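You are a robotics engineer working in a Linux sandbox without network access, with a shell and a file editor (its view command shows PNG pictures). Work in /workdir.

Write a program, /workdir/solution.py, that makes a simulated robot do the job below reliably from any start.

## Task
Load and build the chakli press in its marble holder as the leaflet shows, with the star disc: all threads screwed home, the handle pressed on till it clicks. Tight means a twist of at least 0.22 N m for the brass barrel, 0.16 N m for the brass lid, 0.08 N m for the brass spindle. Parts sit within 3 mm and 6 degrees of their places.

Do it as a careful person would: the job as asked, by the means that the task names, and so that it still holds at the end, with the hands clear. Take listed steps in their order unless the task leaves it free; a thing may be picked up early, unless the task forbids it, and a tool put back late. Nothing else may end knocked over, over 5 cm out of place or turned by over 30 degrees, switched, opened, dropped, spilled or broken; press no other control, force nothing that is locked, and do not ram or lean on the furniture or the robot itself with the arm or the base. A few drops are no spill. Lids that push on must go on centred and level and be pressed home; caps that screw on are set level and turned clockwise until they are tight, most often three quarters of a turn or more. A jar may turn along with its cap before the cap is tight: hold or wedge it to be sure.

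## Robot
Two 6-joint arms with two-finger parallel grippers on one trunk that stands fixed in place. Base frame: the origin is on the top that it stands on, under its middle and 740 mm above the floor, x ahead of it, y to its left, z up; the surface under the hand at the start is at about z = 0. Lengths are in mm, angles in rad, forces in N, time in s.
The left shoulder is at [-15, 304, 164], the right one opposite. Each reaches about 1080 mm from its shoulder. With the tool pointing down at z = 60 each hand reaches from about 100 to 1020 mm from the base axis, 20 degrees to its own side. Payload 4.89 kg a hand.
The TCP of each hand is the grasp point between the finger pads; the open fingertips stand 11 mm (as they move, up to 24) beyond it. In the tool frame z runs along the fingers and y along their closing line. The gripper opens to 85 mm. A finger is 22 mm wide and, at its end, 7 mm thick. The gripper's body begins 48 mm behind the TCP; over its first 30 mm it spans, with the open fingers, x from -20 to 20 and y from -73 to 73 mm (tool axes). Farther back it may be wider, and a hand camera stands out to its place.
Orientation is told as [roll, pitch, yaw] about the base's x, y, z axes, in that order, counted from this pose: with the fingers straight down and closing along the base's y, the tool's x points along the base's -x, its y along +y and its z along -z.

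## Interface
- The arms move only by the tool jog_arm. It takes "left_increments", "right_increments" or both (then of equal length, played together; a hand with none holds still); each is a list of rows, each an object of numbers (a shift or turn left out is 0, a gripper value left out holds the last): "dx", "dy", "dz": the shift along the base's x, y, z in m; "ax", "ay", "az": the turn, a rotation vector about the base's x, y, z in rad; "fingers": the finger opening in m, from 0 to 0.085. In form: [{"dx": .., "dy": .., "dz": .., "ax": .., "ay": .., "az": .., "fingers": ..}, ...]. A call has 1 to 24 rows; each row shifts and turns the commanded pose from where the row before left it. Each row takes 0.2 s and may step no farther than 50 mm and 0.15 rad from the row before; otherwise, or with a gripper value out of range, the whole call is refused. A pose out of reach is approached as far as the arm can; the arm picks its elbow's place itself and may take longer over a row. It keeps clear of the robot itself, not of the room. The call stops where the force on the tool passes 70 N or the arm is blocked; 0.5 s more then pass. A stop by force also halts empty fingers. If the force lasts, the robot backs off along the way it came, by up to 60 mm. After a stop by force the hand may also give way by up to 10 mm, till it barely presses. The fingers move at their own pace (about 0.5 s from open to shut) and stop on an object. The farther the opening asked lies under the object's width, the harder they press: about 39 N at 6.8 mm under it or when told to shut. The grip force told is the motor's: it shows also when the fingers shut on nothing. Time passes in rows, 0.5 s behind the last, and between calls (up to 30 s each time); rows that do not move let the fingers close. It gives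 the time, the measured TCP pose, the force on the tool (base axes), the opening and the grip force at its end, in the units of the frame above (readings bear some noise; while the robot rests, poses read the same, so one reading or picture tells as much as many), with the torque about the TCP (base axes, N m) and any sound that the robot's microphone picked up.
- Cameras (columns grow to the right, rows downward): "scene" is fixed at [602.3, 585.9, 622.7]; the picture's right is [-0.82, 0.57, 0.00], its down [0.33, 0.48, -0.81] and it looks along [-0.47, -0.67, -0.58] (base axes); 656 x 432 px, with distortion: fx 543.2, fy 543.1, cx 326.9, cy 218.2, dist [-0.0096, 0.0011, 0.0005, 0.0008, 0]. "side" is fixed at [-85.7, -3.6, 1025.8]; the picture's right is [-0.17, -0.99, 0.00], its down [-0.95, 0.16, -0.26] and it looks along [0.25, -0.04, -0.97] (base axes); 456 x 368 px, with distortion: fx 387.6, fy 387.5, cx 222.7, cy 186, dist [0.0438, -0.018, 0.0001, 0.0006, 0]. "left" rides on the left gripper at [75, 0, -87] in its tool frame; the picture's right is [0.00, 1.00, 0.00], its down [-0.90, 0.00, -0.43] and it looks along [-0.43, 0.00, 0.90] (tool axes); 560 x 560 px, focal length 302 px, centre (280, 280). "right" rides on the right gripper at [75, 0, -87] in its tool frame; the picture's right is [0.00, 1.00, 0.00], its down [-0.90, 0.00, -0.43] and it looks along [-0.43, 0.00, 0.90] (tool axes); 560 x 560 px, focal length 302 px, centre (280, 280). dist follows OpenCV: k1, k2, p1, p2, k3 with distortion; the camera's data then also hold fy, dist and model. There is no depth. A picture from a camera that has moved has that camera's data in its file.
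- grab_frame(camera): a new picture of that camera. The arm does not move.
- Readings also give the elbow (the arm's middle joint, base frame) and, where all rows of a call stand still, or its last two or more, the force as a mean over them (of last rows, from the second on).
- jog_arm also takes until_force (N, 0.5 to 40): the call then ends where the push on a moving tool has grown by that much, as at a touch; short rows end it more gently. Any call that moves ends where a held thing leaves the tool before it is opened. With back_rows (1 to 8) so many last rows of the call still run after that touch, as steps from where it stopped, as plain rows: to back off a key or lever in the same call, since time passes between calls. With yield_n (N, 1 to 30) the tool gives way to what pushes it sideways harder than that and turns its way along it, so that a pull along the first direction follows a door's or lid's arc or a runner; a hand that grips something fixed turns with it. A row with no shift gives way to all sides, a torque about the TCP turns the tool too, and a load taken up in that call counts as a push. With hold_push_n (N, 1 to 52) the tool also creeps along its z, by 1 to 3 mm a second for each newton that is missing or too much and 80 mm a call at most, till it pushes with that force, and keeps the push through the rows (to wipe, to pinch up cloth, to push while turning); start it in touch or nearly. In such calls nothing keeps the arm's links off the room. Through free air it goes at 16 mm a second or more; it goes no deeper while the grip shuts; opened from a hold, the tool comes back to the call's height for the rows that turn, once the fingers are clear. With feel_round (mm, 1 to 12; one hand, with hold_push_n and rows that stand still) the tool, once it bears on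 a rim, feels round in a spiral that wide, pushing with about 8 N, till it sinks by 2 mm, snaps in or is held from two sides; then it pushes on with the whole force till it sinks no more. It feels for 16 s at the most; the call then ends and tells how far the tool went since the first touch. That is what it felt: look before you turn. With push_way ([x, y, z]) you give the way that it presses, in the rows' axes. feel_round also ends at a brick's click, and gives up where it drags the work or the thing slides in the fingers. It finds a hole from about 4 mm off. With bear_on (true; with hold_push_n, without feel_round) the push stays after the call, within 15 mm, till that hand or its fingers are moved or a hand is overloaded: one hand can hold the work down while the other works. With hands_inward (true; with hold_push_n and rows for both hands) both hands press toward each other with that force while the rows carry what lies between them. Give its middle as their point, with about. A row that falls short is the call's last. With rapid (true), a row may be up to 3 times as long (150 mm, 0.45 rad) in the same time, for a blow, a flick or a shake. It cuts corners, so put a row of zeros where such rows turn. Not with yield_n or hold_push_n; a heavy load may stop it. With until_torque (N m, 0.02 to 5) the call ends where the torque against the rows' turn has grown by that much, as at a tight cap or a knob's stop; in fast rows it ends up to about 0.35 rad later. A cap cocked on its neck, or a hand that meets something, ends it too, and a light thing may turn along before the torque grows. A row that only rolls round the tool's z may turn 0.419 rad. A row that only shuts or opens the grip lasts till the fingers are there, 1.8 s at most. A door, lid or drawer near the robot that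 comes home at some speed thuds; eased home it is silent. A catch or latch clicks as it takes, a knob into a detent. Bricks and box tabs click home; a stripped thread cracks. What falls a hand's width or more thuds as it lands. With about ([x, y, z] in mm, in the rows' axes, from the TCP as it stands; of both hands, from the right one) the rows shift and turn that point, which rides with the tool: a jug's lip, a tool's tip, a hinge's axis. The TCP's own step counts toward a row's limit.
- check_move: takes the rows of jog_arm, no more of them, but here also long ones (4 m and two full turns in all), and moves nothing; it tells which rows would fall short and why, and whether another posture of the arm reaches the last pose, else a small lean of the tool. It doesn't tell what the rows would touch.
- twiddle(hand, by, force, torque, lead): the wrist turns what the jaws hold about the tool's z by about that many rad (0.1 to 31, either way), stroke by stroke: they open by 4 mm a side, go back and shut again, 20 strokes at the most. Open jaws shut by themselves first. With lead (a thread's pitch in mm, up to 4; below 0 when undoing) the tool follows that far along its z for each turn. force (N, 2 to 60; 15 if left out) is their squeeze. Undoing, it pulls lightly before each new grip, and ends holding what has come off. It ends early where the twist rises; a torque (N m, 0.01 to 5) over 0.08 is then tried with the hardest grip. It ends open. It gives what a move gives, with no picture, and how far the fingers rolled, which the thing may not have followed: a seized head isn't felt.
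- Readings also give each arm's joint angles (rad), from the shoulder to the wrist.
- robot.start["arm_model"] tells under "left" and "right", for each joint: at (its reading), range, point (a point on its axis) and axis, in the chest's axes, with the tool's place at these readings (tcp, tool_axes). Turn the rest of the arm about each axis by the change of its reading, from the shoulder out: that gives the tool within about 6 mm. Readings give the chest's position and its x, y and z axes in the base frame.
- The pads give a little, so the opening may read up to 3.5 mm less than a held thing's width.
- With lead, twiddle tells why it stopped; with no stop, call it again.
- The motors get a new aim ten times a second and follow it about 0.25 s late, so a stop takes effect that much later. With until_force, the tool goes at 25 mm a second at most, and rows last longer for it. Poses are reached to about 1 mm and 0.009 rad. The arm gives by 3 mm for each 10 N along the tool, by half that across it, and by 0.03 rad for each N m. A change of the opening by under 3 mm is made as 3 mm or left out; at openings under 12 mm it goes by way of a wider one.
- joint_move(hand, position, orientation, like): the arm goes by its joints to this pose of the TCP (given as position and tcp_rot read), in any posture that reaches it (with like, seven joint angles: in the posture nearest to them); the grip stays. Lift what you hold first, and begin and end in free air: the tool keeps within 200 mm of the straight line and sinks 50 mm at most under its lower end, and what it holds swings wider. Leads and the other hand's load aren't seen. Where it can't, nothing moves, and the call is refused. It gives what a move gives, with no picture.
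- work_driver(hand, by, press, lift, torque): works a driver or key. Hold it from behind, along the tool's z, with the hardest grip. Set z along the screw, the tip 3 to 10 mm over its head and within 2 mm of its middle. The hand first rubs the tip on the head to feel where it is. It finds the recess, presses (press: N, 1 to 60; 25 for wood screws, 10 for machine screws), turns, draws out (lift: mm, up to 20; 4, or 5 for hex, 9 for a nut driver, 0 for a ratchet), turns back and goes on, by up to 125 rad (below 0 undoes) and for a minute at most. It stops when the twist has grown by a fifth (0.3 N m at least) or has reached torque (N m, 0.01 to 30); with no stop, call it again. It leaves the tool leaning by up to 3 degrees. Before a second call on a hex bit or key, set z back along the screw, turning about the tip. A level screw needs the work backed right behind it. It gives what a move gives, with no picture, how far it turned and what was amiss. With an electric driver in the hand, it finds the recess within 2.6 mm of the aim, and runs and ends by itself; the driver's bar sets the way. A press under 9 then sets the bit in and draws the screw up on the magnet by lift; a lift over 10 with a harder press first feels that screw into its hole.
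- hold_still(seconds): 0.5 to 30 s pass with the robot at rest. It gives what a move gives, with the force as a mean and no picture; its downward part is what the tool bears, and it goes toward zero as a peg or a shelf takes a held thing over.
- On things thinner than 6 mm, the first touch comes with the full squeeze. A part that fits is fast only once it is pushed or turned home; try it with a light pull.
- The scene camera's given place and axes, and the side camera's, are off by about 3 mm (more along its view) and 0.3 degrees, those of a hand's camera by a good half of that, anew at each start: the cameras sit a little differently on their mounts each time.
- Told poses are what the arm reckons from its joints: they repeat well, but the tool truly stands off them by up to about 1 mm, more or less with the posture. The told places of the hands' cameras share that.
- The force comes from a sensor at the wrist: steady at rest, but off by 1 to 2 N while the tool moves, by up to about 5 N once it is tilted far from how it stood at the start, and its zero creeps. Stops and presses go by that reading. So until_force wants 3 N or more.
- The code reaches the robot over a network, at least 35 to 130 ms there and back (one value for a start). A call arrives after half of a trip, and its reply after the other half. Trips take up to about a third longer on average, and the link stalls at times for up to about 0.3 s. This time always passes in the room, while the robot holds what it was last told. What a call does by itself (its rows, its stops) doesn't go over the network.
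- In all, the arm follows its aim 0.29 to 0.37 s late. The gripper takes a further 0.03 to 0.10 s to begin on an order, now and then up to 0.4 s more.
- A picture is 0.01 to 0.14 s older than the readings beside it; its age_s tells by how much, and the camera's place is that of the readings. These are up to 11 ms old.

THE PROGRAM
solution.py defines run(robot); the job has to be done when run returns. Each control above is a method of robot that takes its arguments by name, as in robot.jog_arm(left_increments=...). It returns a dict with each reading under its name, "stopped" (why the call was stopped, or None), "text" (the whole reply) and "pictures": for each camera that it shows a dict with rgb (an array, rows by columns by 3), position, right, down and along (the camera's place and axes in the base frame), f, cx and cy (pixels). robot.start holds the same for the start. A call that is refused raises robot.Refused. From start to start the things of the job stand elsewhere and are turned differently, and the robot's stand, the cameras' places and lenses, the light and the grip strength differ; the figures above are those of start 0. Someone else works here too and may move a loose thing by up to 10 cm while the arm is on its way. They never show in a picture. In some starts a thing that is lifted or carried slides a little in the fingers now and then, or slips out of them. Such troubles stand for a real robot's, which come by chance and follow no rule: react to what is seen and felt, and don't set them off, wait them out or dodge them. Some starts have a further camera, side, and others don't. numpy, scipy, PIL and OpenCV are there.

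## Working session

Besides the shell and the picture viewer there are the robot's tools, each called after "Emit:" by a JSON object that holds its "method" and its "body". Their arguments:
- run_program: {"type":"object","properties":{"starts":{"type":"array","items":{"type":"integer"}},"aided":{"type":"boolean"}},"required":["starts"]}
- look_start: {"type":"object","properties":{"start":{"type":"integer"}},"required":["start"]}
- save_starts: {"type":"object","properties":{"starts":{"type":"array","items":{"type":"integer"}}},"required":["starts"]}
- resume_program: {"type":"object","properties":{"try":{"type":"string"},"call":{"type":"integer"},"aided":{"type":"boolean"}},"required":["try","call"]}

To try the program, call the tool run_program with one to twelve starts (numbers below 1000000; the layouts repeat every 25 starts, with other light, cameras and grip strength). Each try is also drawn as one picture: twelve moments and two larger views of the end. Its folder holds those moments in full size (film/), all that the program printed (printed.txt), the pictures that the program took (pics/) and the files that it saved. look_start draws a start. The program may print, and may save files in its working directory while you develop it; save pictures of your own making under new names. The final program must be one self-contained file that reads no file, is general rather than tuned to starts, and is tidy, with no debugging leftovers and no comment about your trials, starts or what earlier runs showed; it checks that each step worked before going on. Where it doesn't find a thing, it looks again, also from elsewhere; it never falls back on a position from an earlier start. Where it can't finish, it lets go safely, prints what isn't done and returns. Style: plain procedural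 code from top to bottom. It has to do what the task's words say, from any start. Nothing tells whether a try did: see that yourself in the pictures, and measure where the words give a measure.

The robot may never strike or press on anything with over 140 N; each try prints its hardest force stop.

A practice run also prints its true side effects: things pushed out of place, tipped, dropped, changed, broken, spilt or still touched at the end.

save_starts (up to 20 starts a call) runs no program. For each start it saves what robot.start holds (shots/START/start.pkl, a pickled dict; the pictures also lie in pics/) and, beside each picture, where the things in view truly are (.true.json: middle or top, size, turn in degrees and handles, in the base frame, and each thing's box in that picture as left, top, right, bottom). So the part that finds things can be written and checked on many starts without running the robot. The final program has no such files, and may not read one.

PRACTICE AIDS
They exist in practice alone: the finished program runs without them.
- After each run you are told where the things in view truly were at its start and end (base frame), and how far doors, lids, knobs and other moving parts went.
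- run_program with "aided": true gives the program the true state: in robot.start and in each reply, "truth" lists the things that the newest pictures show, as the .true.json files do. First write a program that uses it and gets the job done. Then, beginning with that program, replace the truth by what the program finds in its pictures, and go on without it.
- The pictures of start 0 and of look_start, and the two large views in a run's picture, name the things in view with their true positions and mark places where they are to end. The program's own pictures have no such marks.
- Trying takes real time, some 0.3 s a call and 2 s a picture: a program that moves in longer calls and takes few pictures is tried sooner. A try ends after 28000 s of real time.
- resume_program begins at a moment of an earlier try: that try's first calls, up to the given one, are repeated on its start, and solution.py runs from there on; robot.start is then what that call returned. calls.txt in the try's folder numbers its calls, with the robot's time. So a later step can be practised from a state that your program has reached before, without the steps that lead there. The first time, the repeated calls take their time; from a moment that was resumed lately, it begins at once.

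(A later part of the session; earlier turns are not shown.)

Emit:
{"method": "run_program", "body": {"starts": [109,110,111,112,113,114,115,116,117,118,119,120], "aided": true}}

```text
start 109: the program ran to its end; ended at 712 s after 486 calls; force stops 0; side effects: none; picture: runs/049_start109/film.png
truly, at the start (base frame, mm): marble holder middle [136.0, 11.0, 11.0], turned -92.0 degrees; brass ring middle [187.0, 266.0, 13.0], turned -89.0 degrees; star disc middle [78.0, 223.0, 15.0], turned -89.0 degrees; chilled dough log middle [197.0, -171.0, 32.0], turned -91.0 degrees; brass piston middle [120.0, -169.0, 16.0], turned -91.0 degrees; brass barrel middle [188.0, 179.0, 47.0], turned -89.0 degrees; brass lid middle [115.0, -259.0, 16.0], turned -91.0 degrees; brass spindle middle [195.0, -264.0, 45.0], turned -91.0 degrees; wooden handle middle [41.0, -215.0, 13.0], turned -91.0 degrees; press leaflet middle [400.0, 6.0, 133.0], turned -92.0 degrees
truly, at the end (base frame, mm): marble holder middle [137.0, 11.0, 11.0], turned -93.0 degrees; brass ring middle [138.0, 11.0, 23.0], turned -93.0 degrees; star disc middle [139.0, 10.0, 18.0], turned -93.0 degrees; chilled dough log middle [137.0, 11.0, 47.0], turned -92.0 degrees; brass piston middle [137.0, 10.0, 87.0], turned -92.0 degrees; brass barrel middle [138.0, 11.0, 61.0], turned -100.0 degrees; brass lid middle [138.0, 11.0, 106.0], turned -51.0 degrees; brass spindle middle [138.0, 11.0, 145.0], turned -89.0 degrees; wooden handle middle [138.0, 11.0, 183.0], turned -92.0 degrees; press leaflet middle [400.0, 6.0, 133.0], turned -92.0 degrees; ribbon disc middle [54.0, 168.0, 15.0], turned -89.0 degrees; disc tray middle [125.0, 224.0, 7.0], turned -89.0 degrees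; spindle tray middle [121.0, -217.0, 13.0], turned -91.0 degrees; sev disc middle [53.0, 278.0, 15.0], turned -89.0 degrees
The press is loaded and built.

start 110: the program ran to its end; ended at 793 s after 529 calls; force stops 0; side effects: none; picture: runs/049_start110/film.png
truly, at the start (base frame, mm): marble holder middle [182.0, 9.0, 11.0], turned -70.0 degrees; brass ring middle [229.0, 273.0, 13.0], turned -86.0 degrees; star disc middle [123.0, 224.0, 15.0], turned -86.0 degrees; chilled dough log middle [264.0, -173.0, 32.0], turned -90.0 degrees; brass piston middle [187.0, -173.0, 16.0], turned -90.0 degrees; brass barrel middle [235.0, 186.0, 47.0], turned -86.0 degrees; brass lid middle [184.0, -263.0, 16.0], turned -90.0 degrees; brass spindle middle [264.0, -266.0, 45.0], turned -90.0 degrees; wooden handle middle [109.0, -222.0, 13.0], turned -90.0 degrees; press leaflet middle [458.0, 7.0, 133.0], turned -87.0 degrees; spindle tray middle [189.0, -221.0, 13.0], turned -90.0 degrees
truly, at the end (base frame, mm): marble holder middle [183.0, 9.0, 11.0], turned -71.0 degrees; brass ring middle [183.0, 9.0, 23.0], turned -73.0 degrees; star disc middle [184.0, 9.0, 18.0], turned -90.0 degrees; chilled dough log middle [185.0, 9.0, 47.0], turned -90.0 degrees; brass piston middle [184.0, 9.0, 87.0], turned -91.0 degrees; brass barrel middle [183.0, 9.0, 61.0], turned -95.0 degrees; brass lid middle [183.0, 9.0, 106.0], turned -92.0 degrees; brass spindle middle [183.0, 9.0, 145.0], turned -88.0 degrees; wooden handle middle [183.0, 9.0, 183.0], turned -69.0 degrees; ribbon disc middle [102.0, 168.0, 15.0], turned -86.0 degrees; press leaflet middle [458.0, 7.0, 133.0], turned -87.0 degrees; disc tray middle [170.0, 227.0, 7.0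], turned -86.0 degrees; spindle tray middle [189.0, -221.0, 13.0], turned -90.0 degrees; sev disc middle [95.0, 278.0, 15.0], turned -86.0 degrees
The press is loaded and built.

start 111: the program ran to its end; ended at 337 s after 237 calls; force stops 0; side effects: none; picture: runs/049_start111/film.png
truly, at the start (base frame, mm): marble holder middle [179.0, 2.0, 11.0], turned -109.0 degrees; brass ring middle [220.0, 281.0, 13.0], turned -89.0 degrees; star disc middle [112.0, 237.0, 15.0], turned -89.0 degrees; chilled dough log middle [263.0, -174.0, 32.0], turned -94.0 degrees; brass piston middle [186.0, -169.0, 16.0], turned -94.0 degrees; brass barrel middle [222.0, 194.0, 47.0], turned -89.0 degrees; brass lid middle [176.0, -258.0, 16.0], turned -94.0 degrees; brass spindle middle [256.0, -267.0, 45.0], turned -94.0 degrees; wooden handle middle [105.0, -211.0, 13.0], turned -94.0 degrees; press leaflet middle [481.0, -17.0, 133.0], turned -94.0 degrees; spindle tray middle [184.0, -217.0, 13.0], turned -94.0 degrees
truly, at the end (base frame, mm): marble holder middle [179.0, 2.0, 11.0], turned -109.0 degrees; brass ring middle [181.0, -1.0, 28.0], turned -112.0 degrees; star disc middle [181.0, -3.0, 23.0], turned -86.0 degrees; chilled dough log middle [178.0, 2.0, 51.0], turned -96.0 degrees; brass piston middle [175.0, 9.0, 90.0], turned -99.0 degrees; brass barrel middle [177.0, 5.0, 65.0], turned -99.0 degrees; brass lid middle [176.0, -258.0, 16.0], turned -94.0 degrees; brass spindle middle [256.0, -267.0, 45.0], turned -94.0 degrees; wooden handle middle [105.0, -211.0, 13.0], turned -94.0 degrees; ribbon disc middle [88.0, 181.0, 15.0], turned -89.0 degrees; spindle tray middle [184.0, -217.0, 13.0], turned -94.0 degrees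; disc tray middle [159.0, 238.0, 7.0], turned -89.0 degrees; press leaflet middle [481.0, -17.0, 133.0], turned -94.0 degrees; sev disc middle [86.0, 291.0, 15.0], turned -89.0 degrees
Stopped at the piston: it is not at its height. Not done: piston, lid, spindle, handle.

start 112: the program ran to its end; ended at 696 s after 458 calls; force stops 0; side effects: none; picture: runs/049_start112/film.png
truly, at the start (base frame, mm): marble holder middle [151.0, -10.0, 11.0], turned -100.0 degrees; brass ring middle [166.0, 287.0, 13.0], turned -84.0 degrees; star disc middle [62.0, 234.0, 15.0], turned -84.0 degrees; chilled dough log middle [196.0, -185.0, 32.0], turned -87.0 degrees; brass piston middle [120.0, -190.0, 16.0], turned -87.0 degrees; brass barrel middle [175.0, 200.0, 47.0], turned -84.0 degrees; brass lid middle [122.0, -280.0, 16.0], turned -87.0 degrees; brass spindle middle [202.0, -278.0, 45.0], turned -87.0 degrees; wooden handle middle [45.0, -242.0, 13.0], turned -87.0 degrees; press leaflet middle [421.0, -19.0, 133.0], turned -85.0 degrees; spindle tray middle [124.0, -237.0, 13.0], turned -87.0 degrees
truly, at the end (base frame, mm): marble holder middle [152.0, -10.0, 11.0], turned -101.0 degrees; brass ring middle [152.0, -10.0, 23.0], turned -103.0 degrees; star disc middle [151.0, -11.0, 18.0], turned -88.0 degrees; chilled dough log middle [153.0, -11.0, 47.0], turned -86.0 degrees; brass piston middle [153.0, -11.0, 87.0], turned -88.0 degrees; brass barrel middle [152.0, -10.0, 61.0], turned -97.0 degrees; brass lid middle [152.0, -10.0, 106.0], turned -84.0 degrees; brass spindle middle [152.0, -10.0, 145.0], turned -87.0 degrees; wooden handle middle [152.0, -10.0, 183.0], turned -100.0 degrees; press leaflet middle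 [421.0, -19.0, 133.0], turned -85.0 degrees; ribbon disc middle [43.0, 177.0, 15.0], turned -84.0 degrees; spindle tray middle [124.0, -237.0, 13.0], turned -87.0 degrees; disc tray middle [109.0, 239.0, 7.0], turned -84.0 degrees; sev disc middle [32.0, 286.0, 15.0], turned -84.0 degrees
The press is loaded and built.

start 113: the program ran to its end; ended at 724 s after 479 calls; force stops 0; side effects: none; picture: runs/049_start113/film.png
truly, at the start (base frame, mm): marble holder middle [143.0, 15.0, 11.0], turned -103.0 degrees; brass ring middle [183.0, 269.0, 13.0], turned -92.0 degrees; star disc middle [72.0, 231.0, 15.0], turned -92.0 degrees; chilled dough log middle [197.0, -171.0, 32.0], turned -84.0 degrees; brass piston middle [120.0, -178.0, 16.0], turned -84.0 degrees; brass barrel middle [180.0, 182.0, 47.0], turned -92.0 degrees; brass lid middle [126.0, -268.0, 16.0], turned -84.0 degrees; brass spindle middle [206.0, -263.0, 45.0], turned -84.0 degrees; wooden handle middle [47.0, -233.0, 13.0], turned -84.0 degrees; press leaflet middle [430.0, -25.0, 133.0], turned -91.0 degrees
truly, at the end (base frame, mm): marble holder middle [142.0, 15.0, 11.0], turned -104.0 degrees; brass ring middle [142.0, 15.0, 23.0], turned -105.0 degrees; star disc middle [143.0, 15.0, 18.0], turned -95.0 degrees; chilled dough log middle [141.0, 15.0, 47.0], turned -79.0 degrees; brass piston middle [142.0, 15.0, 87.0], turned -81.0 degrees; brass barrel middle [142.0, 15.0, 61.0], turned -104.0 degrees; brass lid middle [142.0, 15.0, 106.0], turned -82.0 degrees; brass spindle middle [142.0, 15.0, 145.0], turned -83.0 degrees; wooden handle middle [142.0, 15.0, 183.0], turned -102.0 degrees; ribbon disc middle [45.0, 177.0, 15.0], turned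 -92.0 degrees; press leaflet middle [430.0, -25.0, 133.0], turned -91.0 degrees; disc tray middle [119.0, 229.0, 7.0], turned -92.0 degrees; spindle tray middle [127.0, -226.0, 13.0], turned -84.0 degrees; sev disc middle [49.0, 287.0, 15.0], turned -92.0 degrees
The press is loaded and built.

start 114: the program ran to its end; ended at 657 s after 436 calls; force stops 0; side effects: none; picture: runs/049_start114/film.png
truly, at the start (base frame, mm): marble holder middle [178.0, 9.0, 11.0], turned -89.0 degrees; brass ring middle [219.0, 265.0, 13.0], turned -86.0 degrees; star disc middle [113.0, 216.0, 15.0], turned -86.0 degrees; chilled dough log middle [236.0, -179.0, 32.0], turned -87.0 degrees; brass piston middle [159.0, -183.0, 16.0], turned -87.0 degrees; brass barrel middle [224.0, 178.0, 47.0], turned -86.0 degrees; brass lid middle [161.0, -273.0, 16.0], turned -87.0 degrees; brass spindle middle [241.0, -272.0, 45.0], turned -87.0 degrees; wooden handle middle [83.0, -235.0, 13.0], turned -87.0 degrees; press leaflet middle [462.0, 1.0, 133.0], turned -88.0 degrees; spindle tray middle [163.0, -231.0, 13.0], turned -87.0 degrees
truly, at the end (base frame, mm): marble holder middle [178.0, 8.0, 11.0], turned -89.0 degrees; brass ring middle [178.0, 8.0, 23.0], turned -91.0 degrees; star disc middle [177.0, 9.0, 18.0], turned -87.0 degrees; chilled dough log middle [178.0, 8.0, 47.0], turned -86.0 degrees; brass piston middle [178.0, 8.0, 87.0], turned -86.0 degrees; brass barrel middle [178.0, 8.0, 61.0], turned -99.0 degrees; brass lid middle [178.0, 8.0, 106.0], turned -91.0 degrees; brass spindle middle [178.0, 8.0, 145.0], turned -87.0 degrees; wooden handle middle [178.0, 8.0, 183.0], turned -88.0 degrees; ribbon disc middle [91.0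, 159.0, 15.0], turned -86.0 degrees; press leaflet middle [462.0, 1.0, 133.0], turned -88.0 degrees; disc tray middle [159.0, 219.0, 7.0], turned -86.0 degrees; spindle tray middle [163.0, -231.0, 13.0], turned -87.0 degrees; sev disc middle [84.0, 269.0, 15.0], turned -86.0 degrees
The press is loaded and built.

start 115: the program ran to its end; ended at 730 s after 493 calls; force stops 0; side effects: none; picture: runs/049_start115/film.png
truly, at the start (base frame, mm): marble holder middle [183.0, 6.0, 11.0], turned -96.0 degrees; brass ring middle [245.0, 268.0, 13.0], turned -89.0 degrees; star disc middle [137.0, 224.0, 15.0], turned -89.0 degrees; chilled dough log middle [256.0, -171.0, 32.0], turned -91.0 degrees; brass piston middle [179.0, -170.0, 16.0], turned -91.0 degrees; brass barrel middle [246.0, 181.0, 47.0], turned -89.0 degrees; brass lid middle [175.0, -260.0, 16.0], turned -91.0 degrees; brass spindle middle [255.0, -264.0, 45.0], turned -91.0 degrees; wooden handle middle [100.0, -217.0, 13.0], turned -91.0 degrees; press leaflet middle [482.0, 23.0, 133.0], turned -92.0 degrees; spindle tray middle [180.0, -218.0, 13.0], turned -91.0 degrees
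truly, at the end (base frame, mm): marble holder middle [183.0, 5.0, 11.0], turned -96.0 degrees; brass ring middle [183.0, 5.0, 23.0], turned -98.0 degrees; star disc middle [184.0, 5.0, 18.0], turned -94.0 degrees; chilled dough log middle [184.0, 5.0, 47.0], turned -91.0 degrees; brass piston middle [183.0, 6.0, 87.0], turned -93.0 degrees; brass barrel middle [183.0, 5.0, 61.0], turned -102.0 degrees; brass lid middle [183.0, 5.0, 106.0], turned -93.0 degrees; brass spindle middle [183.0, 5.0, 145.0], turned -98.0 degrees; wooden handle middle [183.0, 5.0, 183.0], turned -101.0 degrees; ribbon disc middle [113.0, 169.0, 15.0], turned -89.0 degrees; press leaflet middle [482.0, 23.0, 133.0], turned -92.0 degrees; disc tray middle [184.0, 225.0, 7.0], turned -89.0 degrees; spindle tray middle [180.0, -218.0, 13.0], turned -91.0 degrees; sev disc middle [111.0, 279.0, 15.0], turned -89.0 degrees
The press is loaded and built.

start 116: the program ran to its end; ended at 698 s after 449 calls; force stops 0; side effects: none; picture: runs/049_start116/film.png
truly, at the start (base frame, mm): marble holder middle [151.0, -13.0, 11.0], turned -72.0 degrees; brass ring middle [181.0, 266.0, 13.0], turned -88.0 degrees; star disc middle [74.0, 221.0, 15.0], turned -88.0 degrees; chilled dough log middle [209.0, -179.0, 32.0], turned -95.0 degrees; brass piston middle [133.0, -172.0, 16.0], turned -95.0 degrees; brass barrel middle [184.0, 179.0, 47.0], turned -88.0 degrees; brass lid middle [122.0, -262.0, 16.0], turned -95.0 degrees; brass spindle middle [202.0, -271.0, 45.0], turned -95.0 degrees; wooden handle middle [51.0, -214.0, 13.0], turned -95.0 degrees; press leaflet middle [433.0, 8.0, 133.0], turned -90.0 degrees; spindle tray middle [131.0, -220.0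, 13.0], turned -95.0 degrees
truly, at the end (base frame, mm): marble holder middle [151.0, -13.0, 11.0], turned -73.0 degrees; brass ring middle [151.0, -13.0, 23.0], turned -75.0 degrees; star disc middle [151.0, -14.0, 18.0], turned -93.0 degrees; chilled dough log middle [149.0, -13.0, 47.0], turned -97.0 degrees; brass piston middle [150.0, -13.0, 87.0], turned -99.0 degrees; brass barrel middle [151.0, -13.0, 61.0], turned -100.0 degrees; brass lid middle [151.0, -13.0, 106.0], turned -136.0 degrees; brass spindle middle [151.0, -13.0, 145.0], turned -95.0 degrees; wooden handle middle [151.0, -13.0, 183.0], turned -72.0 degrees; ribbon disc middle [51.0, 165.0, 15.0], turned -88.0 degrees; press leaflet middle [433.0, 8.0, 133.0], turned -90.0 degrees; spindle tray middle [131.0, -220.0, 13.0], turned -95.0 degrees; disc tray middle [121.0, 222.0, 7.0], turned -88.0 degrees; sev disc middle [47.0, 275.0, 15.0], turned -88.0 degrees
The press is loaded and built.

start 117: the program ran to its end; ended at 742 s after 475 calls; force stops 0; side effects: none; picture: runs/049_start117/film.png
truly, at the start (base frame, mm): marble holder middle [169.0, 6.0, 11.0], turned -84.0 degrees; brass ring middle [237.0, 263.0, 13.0], turned -95.0 degrees; star disc middle [124.0, 231.0, 15.0], turned -95.0 degrees; chilled dough log middle [261.0, -200.0, 32.0], turned -96.0 degrees; brass piston middle [184.0, -192.0, 16.0], turned -96.0 degrees; brass barrel middle [229.0, 177.0, 47.0], turned -95.0 degrees; brass lid middle [171.0, -281.0, 16.0], turned -96.0 degrees; brass spindle middle [250.0, -293.0, 45.0], turned -96.0 degrees; wooden handle middle [101.0, -231.0, 13.0], turned -96.0 degrees; press leaflet middle [484.0, 4.0, 133.0], turned -87.0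 degrees
truly, at the end (base frame, mm): marble holder middle [168.0, 6.0, 11.0], turned -85.0 degrees; brass ring middle [168.0, 6.0, 23.0], turned -87.0 degrees; star disc middle [169.0, 6.0, 18.0], turned -99.0 degrees; chilled dough log middle [167.0, 5.0, 47.0], turned -100.0 degrees; brass piston middle [167.0, 5.0, 87.0], turned -101.0 degrees; brass barrel middle [168.0, 6.0, 61.0], turned -107.0 degrees; brass lid middle [168.0, 6.0, 106.0], turned -99.0 degrees; brass spindle middle [168.0, 6.0, 145.0], turned -104.0 degrees; wooden handle middle [168.0, 6.0, 183.0], turned -83.0 degrees; ribbon disc middle [95.0, 178.0, 15.0], turned -95.0 degrees; disc tray middle [171.0, 227.0, 7.0], turned -95.0 degrees; press leaflet middle [484.0, 4.0, 133.0], turned -87.0 degrees; spindle tray middle [181.0, -240.0, 13.0], turned -96.0 degrees; sev disc middle [104.0, 288.0, 15.0], turned -95.0 degrees
The press is loaded and built.

start 118: the program ran to its end; ended at 680 s after 445 calls; force stops 0; side effects: none; picture: runs/049_start118/film.png
truly, at the start (base frame, mm): marble holder middle [182.0, -21.0, 11.0], turned -72.0 degrees; brass ring middle [244.0, 263.0, 13.0], turned -96.0 degrees; star disc middle [132.0, 232.0, 15.0], turned -96.0 degrees; chilled dough log middle [260.0, -189.0, 32.0], turned -88.0 degrees; brass piston middle [183.0, -192.0, 16.0], turned -88.0 degrees; brass barrel middle [236.0, 177.0, 47.0], turned -96.0 degrees; brass lid middle [183.0, -282.0, 16.0], turned -88.0 degrees; brass spindle middle [263.0, -282.0, 45.0], turned -88.0 degrees; wooden handle middle [107.0, -242.0, 13.0], turned -88.0 degrees; press leaflet middle [480.0, 0.0, 133.0], turned -86.0 degrees; spindle tray middle [187.0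, -240.0, 13.0], turned -88.0 degrees
truly, at the end (base frame, mm): marble holder middle [182.0, -21.0, 11.0], turned -72.0 degrees; brass ring middle [182.0, -21.0, 23.0], turned -74.0 degrees; star disc middle [181.0, -21.0, 18.0], turned -101.0 degrees; chilled dough log middle [183.0, -22.0, 47.0], turned -88.0 degrees; brass piston middle [181.0, -21.0, 87.0], turned -87.0 degrees; brass barrel middle [182.0, -21.0, 61.0], turned -107.0 degrees; brass lid middle [182.0, -21.0, 106.0], turned -83.0 degrees; brass spindle middle [182.0, -21.0, 145.0], turned -88.0 degrees; wooden handle middle [182.0, -21.0, 183.0], turned -72.0 degrees; ribbon disc middle [101.0, 180.0, 15.0], turned -96.0 degrees; press leaflet middle [480.0, 0.0, 133.0], turned -86.0 degrees; spindle tray middle [187.0, -240.0, 13.0], turned -88.0 degrees; disc tray middle [178.0, 228.0, 7.0], turned -96.0 degrees; sev disc middle [112.0, 289.0, 15.0], turned -96.0 degrees
The press is loaded and built.

start 119: the program ran to its end; ended at 868 s after 599 calls; force stops 0; side effects: none; picture: runs/049_start119/film.png
truly, at the start (base frame, mm): marble holder middle [200.0, -11.0, 11.0], turned -129.0 degrees; brass ring middle [242.0, 270.0, 13.0], turned -88.0 degrees; star disc middle [135.0, 224.0, 15.0], turned -88.0 degrees; chilled dough log middle [259.0, -188.0, 32.0], turned -94.0 degrees; brass piston middle [182.0, -183.0, 16.0], turned -94.0 degrees; brass barrel middle [246.0, 183.0, 47.0], turned -88.0 degrees; brass lid middle [174.0, -273.0, 16.0], turned -94.0 degrees; brass spindle middle [253.0, -281.0, 45.0], turned -94.0 degrees; wooden handle middle [101.0, -226.0, 13.0], turned -94.0 degrees; press leaflet middle [463.0, -4.0, 133.0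], turned -91.0 degrees; spindle tray middle [181.0, -231.0, 13.0], turned -94.0 degrees
truly, at the end (base frame, mm): marble holder middle [184.0, -16.0, 11.0], turned -130.0 degrees; brass ring middle [184.0, -16.0, 23.0], turned -132.0 degrees; star disc middle [184.0, -16.0, 18.0], turned -93.0 degrees; chilled dough log middle [185.0, -17.0, 47.0], turned -102.0 degrees; brass piston middle [184.0, -17.0, 87.0], turned -98.0 degrees; brass barrel middle [184.0, -16.0, 61.0], turned -100.0 degrees; brass lid middle [184.0, -16.0, 106.0], turned -96.0 degrees; brass spindle middle [184.0, -16.0, 145.0], turned -94.0 degrees; wooden handle middle [184.0, -16.0, 183.0], turned -69.0 degrees; ribbon disc middle [112.0, 168.0, 15.0], turned -88.0 degrees; press leaflet middle [463.0, -4.0, 133.0], turned -91.0 degrees; spindle tray middle [181.0, -231.0, 13.0], turned -94.0 degrees; disc tray middle [182.0, 226.0, 7.0], turned -88.0 degrees; sev disc middle [108.0, 278.0, 15.0], turned -88.0 degrees
The press is loaded and built.

start 120: the program ran to its end; ended at 650 s after 445 calls; force stops 0; side effects: none; picture: runs/049_start120/film.png
truly, at the start (base frame, mm): marble holder middle [172.0, 21.0, 11.0], turned -109.0 degrees; brass ring middle [225.0, 263.0, 13.0], turned -90.0 degrees; star disc middle [116.0, 220.0, 15.0], turned -90.0 degrees; chilled dough log middle [267.0, -184.0, 32.0], turned -89.0 degrees; brass piston middle [190.0, -185.0, 16.0], turned -89.0 degrees; brass barrel middle [225.0, 176.0, 47.0], turned -90.0 degrees; brass lid middle [188.0, -275.0, 16.0], turned -89.0 degrees; brass spindle middle [268.0, -277.0, 45.0], turned -89.0 degrees; wooden handle middle [112.0, -234.0, 13.0], turned -89.0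 degrees; press leaflet middle [474.0, 1.0, 133.0], turned -84.0 degrees; spindle tray middle [192.0, -233.0, 13.0], turned -89.0 degrees
truly, at the end (base frame, mm): marble holder middle [173.0, 21.0, 11.0], turned -109.0 degrees; brass ring middle [173.0, 22.0, 23.0], turned -110.0 degrees; star disc middle [172.0, 22.0, 18.0], turned -92.0 degrees; chilled dough log middle [173.0, 22.0, 47.0], turned -88.0 degrees; brass piston middle [173.0, 21.0, 87.0], turned -88.0 degrees; brass barrel middle [173.0, 22.0, 61.0], turned -102.0 degrees; brass lid middle [173.0, 22.0, 106.0], turned -50.0 degrees; brass spindle middle [173.0, 22.0, 145.0], turned -87.0 degrees; wooden handle middle [173.0, 22.0, 183.0], turned -108.0 degrees; ribbon disc middle [91.0, 165.0, 15.0], turned -90.0 degrees; disc tray middle [163.0, 220.0, 7.0], turned -90.0 degrees; press leaflet middle [474.0, 1.0, 133.0], turned -84.0 degrees; sev disc middle [91.0, 275.0, 15.0], turned -90.0 degrees; spindle tray middle [192.0, -233.0, 13.0], turned -89.0 degrees
The press is loaded and built.
```

```bash
cd /workdir && ls && cat sh.sh lg.sh && wc -l src/*.py
```

```text
bench.py
bench2.py
body.py
build.sh
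drop.py
drop2.py
dv.py
e1.py
e2.py
e3.py
e4.py
e5.py
e6.py
e7.py
e8.py
e9.py
ed.py
elb.py
final_v1.py
fix.pkl
lg.sh
lib0.py
ls_truth.py
mk.sh
mont.py
pics
rec.sh
res.py
runs
sh.sh
shots
solution.py
src
src_bak1
src_bak2
src_bak3
src_bak4
src_bak5
start0
t1.py
t10.py
t11.py
t2.py
t3.py
t4.py
t5.py
t6.py
t7.py
t8.py
t9.py
tb.py
tbase.py
v
var0.py
var1.py
vds.py
vis0.py
x.py
#!/bin/bash
# show part of a log: run start part [n]
awk -v p="$3" '/=====/{on=($0~p)} on' /workdir/runs/$1_start$2/log.txt | sed -E 's/ r\[[^]]*\]//; s/the commanded.*//; s/array//g; s/ +/ /g; s/the force on the tool changed by as much as was asked/TOUCH/' | cut -c1-${5:-200} | head -${4:-40}
#!/bin/bash
# brief of a run's logs
for d in /workdir/runs/$1_start*; do echo "--- $(basename $d): $(grep -E 'tightened' $d/log.txt | awk '{printf $6" "}') $(tail -1 $d/printed.txt | cut -c1-70) $(tail -1 $d/log.txt) feel:$(grep -c 'jog 8 {}' $d/log.txt)"; grep -E "MOVED|FAILED|thud|crack|left the tool|follow_slide False|set_in False|start_thread False|take \w+ None|aim None|calibrate False|Traceback|Error|PRESS|NOTE" $d/log.txt | sed -E 's/ r\[[^]]*\] F\[[^]]*\] T\[[^]]*\]//; s/the commanded.*//; s/array//g; s/ +/ /g' | cut -c1-170 | head -${2:-8}; done
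   67 src/a_head.py
  194 src/b_move.py
  223 src/c_see.py
  591 src/d_job.py
   94 src/z_dev.py
 1169 total
```

```bash
cd /workdir && cat src/a_head.py src/b_move.py
```

```text
"""Loads and builds the chakli press in its marble holder.

Each part is found with a hand camera by fitting its outline, taken from above, set in place under a force guard
and then checked by touch. A part that has fallen over is first stood up where it came from.
Lengths are in mm, angles in rad, forces in N and twists in N m. A pose is [x, y, z, roll, pitch, yaw].
"""
from itertools import product

import cv2
import numpy as np
from scipy.ndimage import gaussian_filter1d, map_coordinates
from scipy.optimize import least_squares
from scipy.spatial.transform import Rotation


def drum(*circles, corners=48):
    """Corners of a convex upright body, given by its circles as (radius, height)."""
    a = np.arange(corners) * 2 * np.pi / corners
    return np.vstack([np.column_stack([r * np.cos(a), r * np.sin(a), np.full(corners, z)]) for r, z in circles])


def handle_arm(way):
    """Corners of one wooden arm of the handle."""
    return drum((6.4, 10), (9.0, 46), (5, 50), corners=16)[:, [2, 0, 1]] * [way, 1, 1] + [0, 0, 9]


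# shape: convex bodies, measured from the middle of the foot. crest: radius and height of a circle that shows from
# above, a hole if the radius is below 0. foot: height where it waits. period: turn after which it looks the same.
# grip: height of the TCP over the foot. lying: where along its axis it can be gripped if it has fallen over.
# gape, squeeze, width: finger openings before, asked for and in the grip.
# rim, seat, home: height of the foot where it would catch on an edge, where it is let down to, and where it ends.
# pitch, tight, twist: the thread's lead, the twist that counts as tight, and the twist aimed at.
PARTS = {
    "holder": dict(shape=[drum((70.4, 0), (70.4, 22), corners=120)], crest=(70, 22), foot=0, edge=("pale", 0.012)),
    "socket": dict(shape=[drum((31.5, 22), corners=6)], edge=("dark", 0.03)),
    "ring": dict(shape=[drum((31, 6), (31.1, 18), corners=6)], crest=(-18.1, 1.5), foot=4, period=np.pi / 3,
                 height=18, grip=30, gape=68, squeeze=0, width=54, rim=22, seat=14, home=14),
    "disc": dict(shape=[drum((22.3, 0), (22.3, 2))], crest=(22, 2), foot=14,
                 height=2, grip=18.5, gape=58, squeeze=38, width=44, rim=32, seat=36, home=17),
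    "barrel": dict(shape=[drum((22, 0), (22.3, 85))], crest=(22.3, 85), foot=4, lying=(56, 41, 26),
                   height=85, grip=76, gape=62, squeeze=0, width=44.5, rim=32, seat=25, home=19,
                   pitch=2.0, tight=0.22, twist=0.36),
    "dough": dict(shape=[drum((17, 0), (19.2, 3), (19.4, 53), (17, 56))], crest=(19.3, 53), foot=4, lying=(31,),
                  height=56, grip=64, gape=56, squeeze=35.5, width=35.5, rim=104, seat=63.5, home=19),
    "piston": dict(shape=[drum((19.6, 0), (19.6, 10)), drum((7.5, 10), (7.5, 24))], crest=(19.3, 10), foot=4,
                   height=24, grip=38, gape=36, squeeze=0, width=16, rim=104, seat=91, home=75),
    "lid": dict(shape=[drum((26.5, 0), (26.5, 12)), drum((9.5, 12), (9.5, 24))], crest=(26, 12), foot=4,
                height=24, grip=23, gape=67, squeeze=0, width=53, rim=104, seat=100, home=94,
                pitch=2.0, tight=0.16, twist=0.29),
    "spindle": dict(shape=[drum((5.7, 0), (5.7, 59)), drum((12.5, 59), (12.5, 70.5)), drum((4, 70.5), (4, 82))],
                    crest=(12.5, 70.5), foot=4, lying=(65,),
                    height=82, grip=76, gape=38, squeeze=0, width=25.5, rim=118, seat=114, home=104,
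                    pitch=2.5, tight=0.08, twist=0.17),
    "handle": dict(shape=[drum((10.8, 0), (10.8, 18)), handle_arm(1), handle_arm(-1)], crest=(11, 18), foot=4,
                   period=np.pi, height=18, grip=28, gape=38, squeeze=0, width=22, rim=186, seat=175, home=174),
}
PARTS["spare disc"] = PARTS["disc"]
WORK = {"right": ["ring", "disc", "barrel"], "left": ["dough", "piston", "lid", "spindle", "handle"]}
SIDE = {"right": 1, "left": -1}      # each hand works across, at the tray on this side of the holder
USUAL = {"right": np.pi / 2, "left": -np.pi / 2}    # its usual yaw
STROKE = {"right": (3.7, -1.7), "left": (1.5, -3.9)}    # the yaws between which it screws
LENS = np.array([-75.0, 0.0, 87.0])  # the hand camera's place, in the axes of a hand that points down
UP = np.array([0.0, 0.0, 1.0])

now = {}                             # the newest readings and what has been measured so far


# ---------------------------------------------------------------- moving

def turn_of(angles):
    return Rotation.from_euler("xyz", angles).as_matrix()


def about_z(angle):
    return turn_of([0, 0, angle])


def yaw_of(turn):
    return np.arctan2(turn[1, 0], turn[0, 0])


def wrap(angle, period):
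    return (angle + period / 2) % period - period / 2


def level(spot, height, yaw):
    """The pose with the fingers straight down over a spot."""
    return np.r_[spot[:2], height, 0, 0, yaw]


def at_height(pose, height):
    return np.r_[pose[:2], height, pose[3:]]


def tcp(hand):
    return np.array(now["read"][hand + "_position"], float)


def hand_axes(hand):
    """x away from the hand camera, y along the fingers' closing line, z up the fingers."""
    return turn_of(now["read"][hand + "_tcp_rot"])


def wrist_yaw(hand):
    """The tool's yaw, counted on past a half turn as the wrist is wound."""
    joints = now["read"][hand + "_joint angles"]
    wound = SIDE[hand] * (joints[0] - joints[6])
    return wound + wrap(now["read"][hand + "_tcp_rot"][2] - wound, 2 * np.pi)


def pose_of(hand):
    return np.r_[tcp(hand), now["read"][hand + "_tcp_rot"][:2], wrist_yaw(hand)]


def wrist_joints(hand, pose):
    """The middles of the arm's last three joints at a pose."""
    up = turn_of(pose[3:])[:, 2]
    last = pose[:3] + 242 * up
    x, y = last[:2] - [60, -420 * SIDE[hand]]
    across = about_z(np.arctan2(y, x) - SIDE[hand] * np.arccos(max(-134 / np.hypot(x, y), -1)))[:, 0]
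    back = SIDE[hand] * np.cross(across, up)
    middle = last + 100 * back / np.linalg.norm(back)
    return last, middle, middle + 127 * across


def opening(hand):
    return now["read"][hand + "_width"]


def holds(hand, name):
    return abs(opening(hand) - PARTS[name]["width"]) < 3


def push(hand):
    return now["read"][hand + "_ft_force"][2]


def twist(hand):
    return now["read"][hand + "_wrist_torque"][2]


def tip_length(width):
    """How far the fingertips stand beyond the TCP at this opening."""
    return np.interp(width, [0, 14, 26, 39, 44, 54, 70, 85], [24, 24.2, 23.7, 22.5, 21.8, 20.1, 15.8, 11])


def jog(robot, hand, rows, **options):
    """Plays any number of rows. Returns why they were stopped, or None."""
    for first in range(0, len(rows), 24):
        now["read"] = robot.jog_arm(**{hand + "_increments": rows[first:first + 24]}, **options)
        if now["read"]["stopped"]:
            break
    return now["read"]["stopped"]


def set_fingers(robot, hand, width):
    jog(robot, hand, [{"fingers": min(width, 85) / 1000}])


def grip_force(robot, hand):
    """The mean grip force once the fingers have come to rest; 0 if they have shut on nothing."""
    forces = []
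    for _ in range(3):
        jog(robot, hand, [{}])
        forces.append(now["read"][hand + "_grip_force"])
    return np.mean(forces) if opening(hand) > 3 else 0


def has_load(robot, hand):
    return grip_force(robot, hand) > 0.35


def rows_through(poses):
    turned = Rotation.from_euler("xyz", poses[:, 3:])
    steps = np.hstack([np.diff(poses[:, :3], axis=0) / 1000, (turned[1:] * turned[:-1].inv()).as_rotvec()])
    return [dict(zip(("dx", "dy", "dz", "ax", "ay", "az"), map(float, step))) for step in steps]


def move(robot, hand, goal, pace=45.0):
    """Goes to a pose in free air, starting and ending softly. True once the hand is there."""
    for _ in range(3):
        way = goal - pose_of(hand)
        count = int(np.pi / 2 * max(np.linalg.norm(way[:3]) / pace, abs(way[3:]).sum() / 0.145)) + 1
        done = (1 - np.cos(np.linspace(0, np.pi, count + 1))) / 2
        if jog(robot, hand, rows_through(pose_of(hand) + np.outer(done, way))):
            return False
        if np.linalg.norm(tcp(hand) - goal[:3]) < 2.5:
            return abs(pose_of(hand) - goal)[3:].max() < 0.04
    return False


def trim(robot, hand, miss):
    """Takes out a small miss in x and y, in whole steps of the arm's finest move."""
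    x, y = np.rint(np.clip(miss[:2], -10, 10) / 1.25) * 0.0012
    if x or y:
        jog(robot, hand, [{"dx": x, "dy": y}])


def rise(robot, hand, height):
    """Goes straight up to at least this height."""
    for _ in range(3):
        gap = height - tcp(hand)[2]
        if gap > 3:
            count = int(gap / 25) + 2
            jog(robot, hand, [{"dz": gap / count / 1000}] * count)


def safe_height():
    """The height from which the fingers and their load clear everything on the table."""
    return max(now["top"], 90) + 45 if now["carry"] is None else now["carry"]


def route_to(hand, goal):
    """The poses that lead to a goal by way of the safe height."""
    poses = [at_height(pose_of(hand), safe_height())] if tcp(hand)[2] < safe_height() - 3 else []
    return poses + ([at_height(goal, safe_height())] if goal[2] < safe_height() - 5 else []) + [goal]


def travel(robot, hand, goal):
    rise(robot, hand, safe_height())
    return all(move(robot, hand, pose) for pose in route_to(hand, goal))


def in_reach(robot, hand, poses):
    """Whether the hand can go through these poses from where it is, with the right elbow clear of the wall."""
    if hand == "right" and min(pose[1] + 200 * turn_of(pose[3:])[1, 2] for pose in poses) < -55:
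        return False
    legs = [np.linspace(start, end, 4)[1:] for start, end in zip([pose_of(hand)] + poses, poses)]
    rows = rows_through(np.vstack([pose_of(hand)] + legs))
    return "every row is in reach" in robot.check_move(**{hand + "_increments": rows})["text"]


def roll_to(robot, hand, yaw):
    turn = yaw - wrist_yaw(hand)
    count = int(abs(turn) / 0.4) + 1
    jog(robot, hand, [{"az": turn / count}] * count)


def sink(robot, hand, height, force=4.0, step=1.0):
    """Goes straight down to this height. True if something is touched on the way."""
    free = push(hand)
    for _ in range(12):
        drop = min(tcp(hand)[2] - height, 24 * step)
        if drop < 0.5:
            break
        count = int(np.ceil(drop / step))
        if jog(robot, hand, [{"dz": -drop / count / 1000}] * count, until_force=force) or push(hand) - free > force:
            return True
    return False


def bring_camera_over(robot, hand, spot, height):
    """Brings the hand camera as nearly straight over a spot as the arm allows."""
    rise(robot, hand, safe_height())
    for share in (1, 0.65, 0.3, 0, -0.5):
        goal = level(spot[:2] - share * (about_z(USUAL[hand]) @ LENS)[:2], height, USUAL[hand])
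        if in_reach(robot, hand, [at_height(goal, height + 25), goal]):
            return travel(robot, hand, goal)
    return False
```

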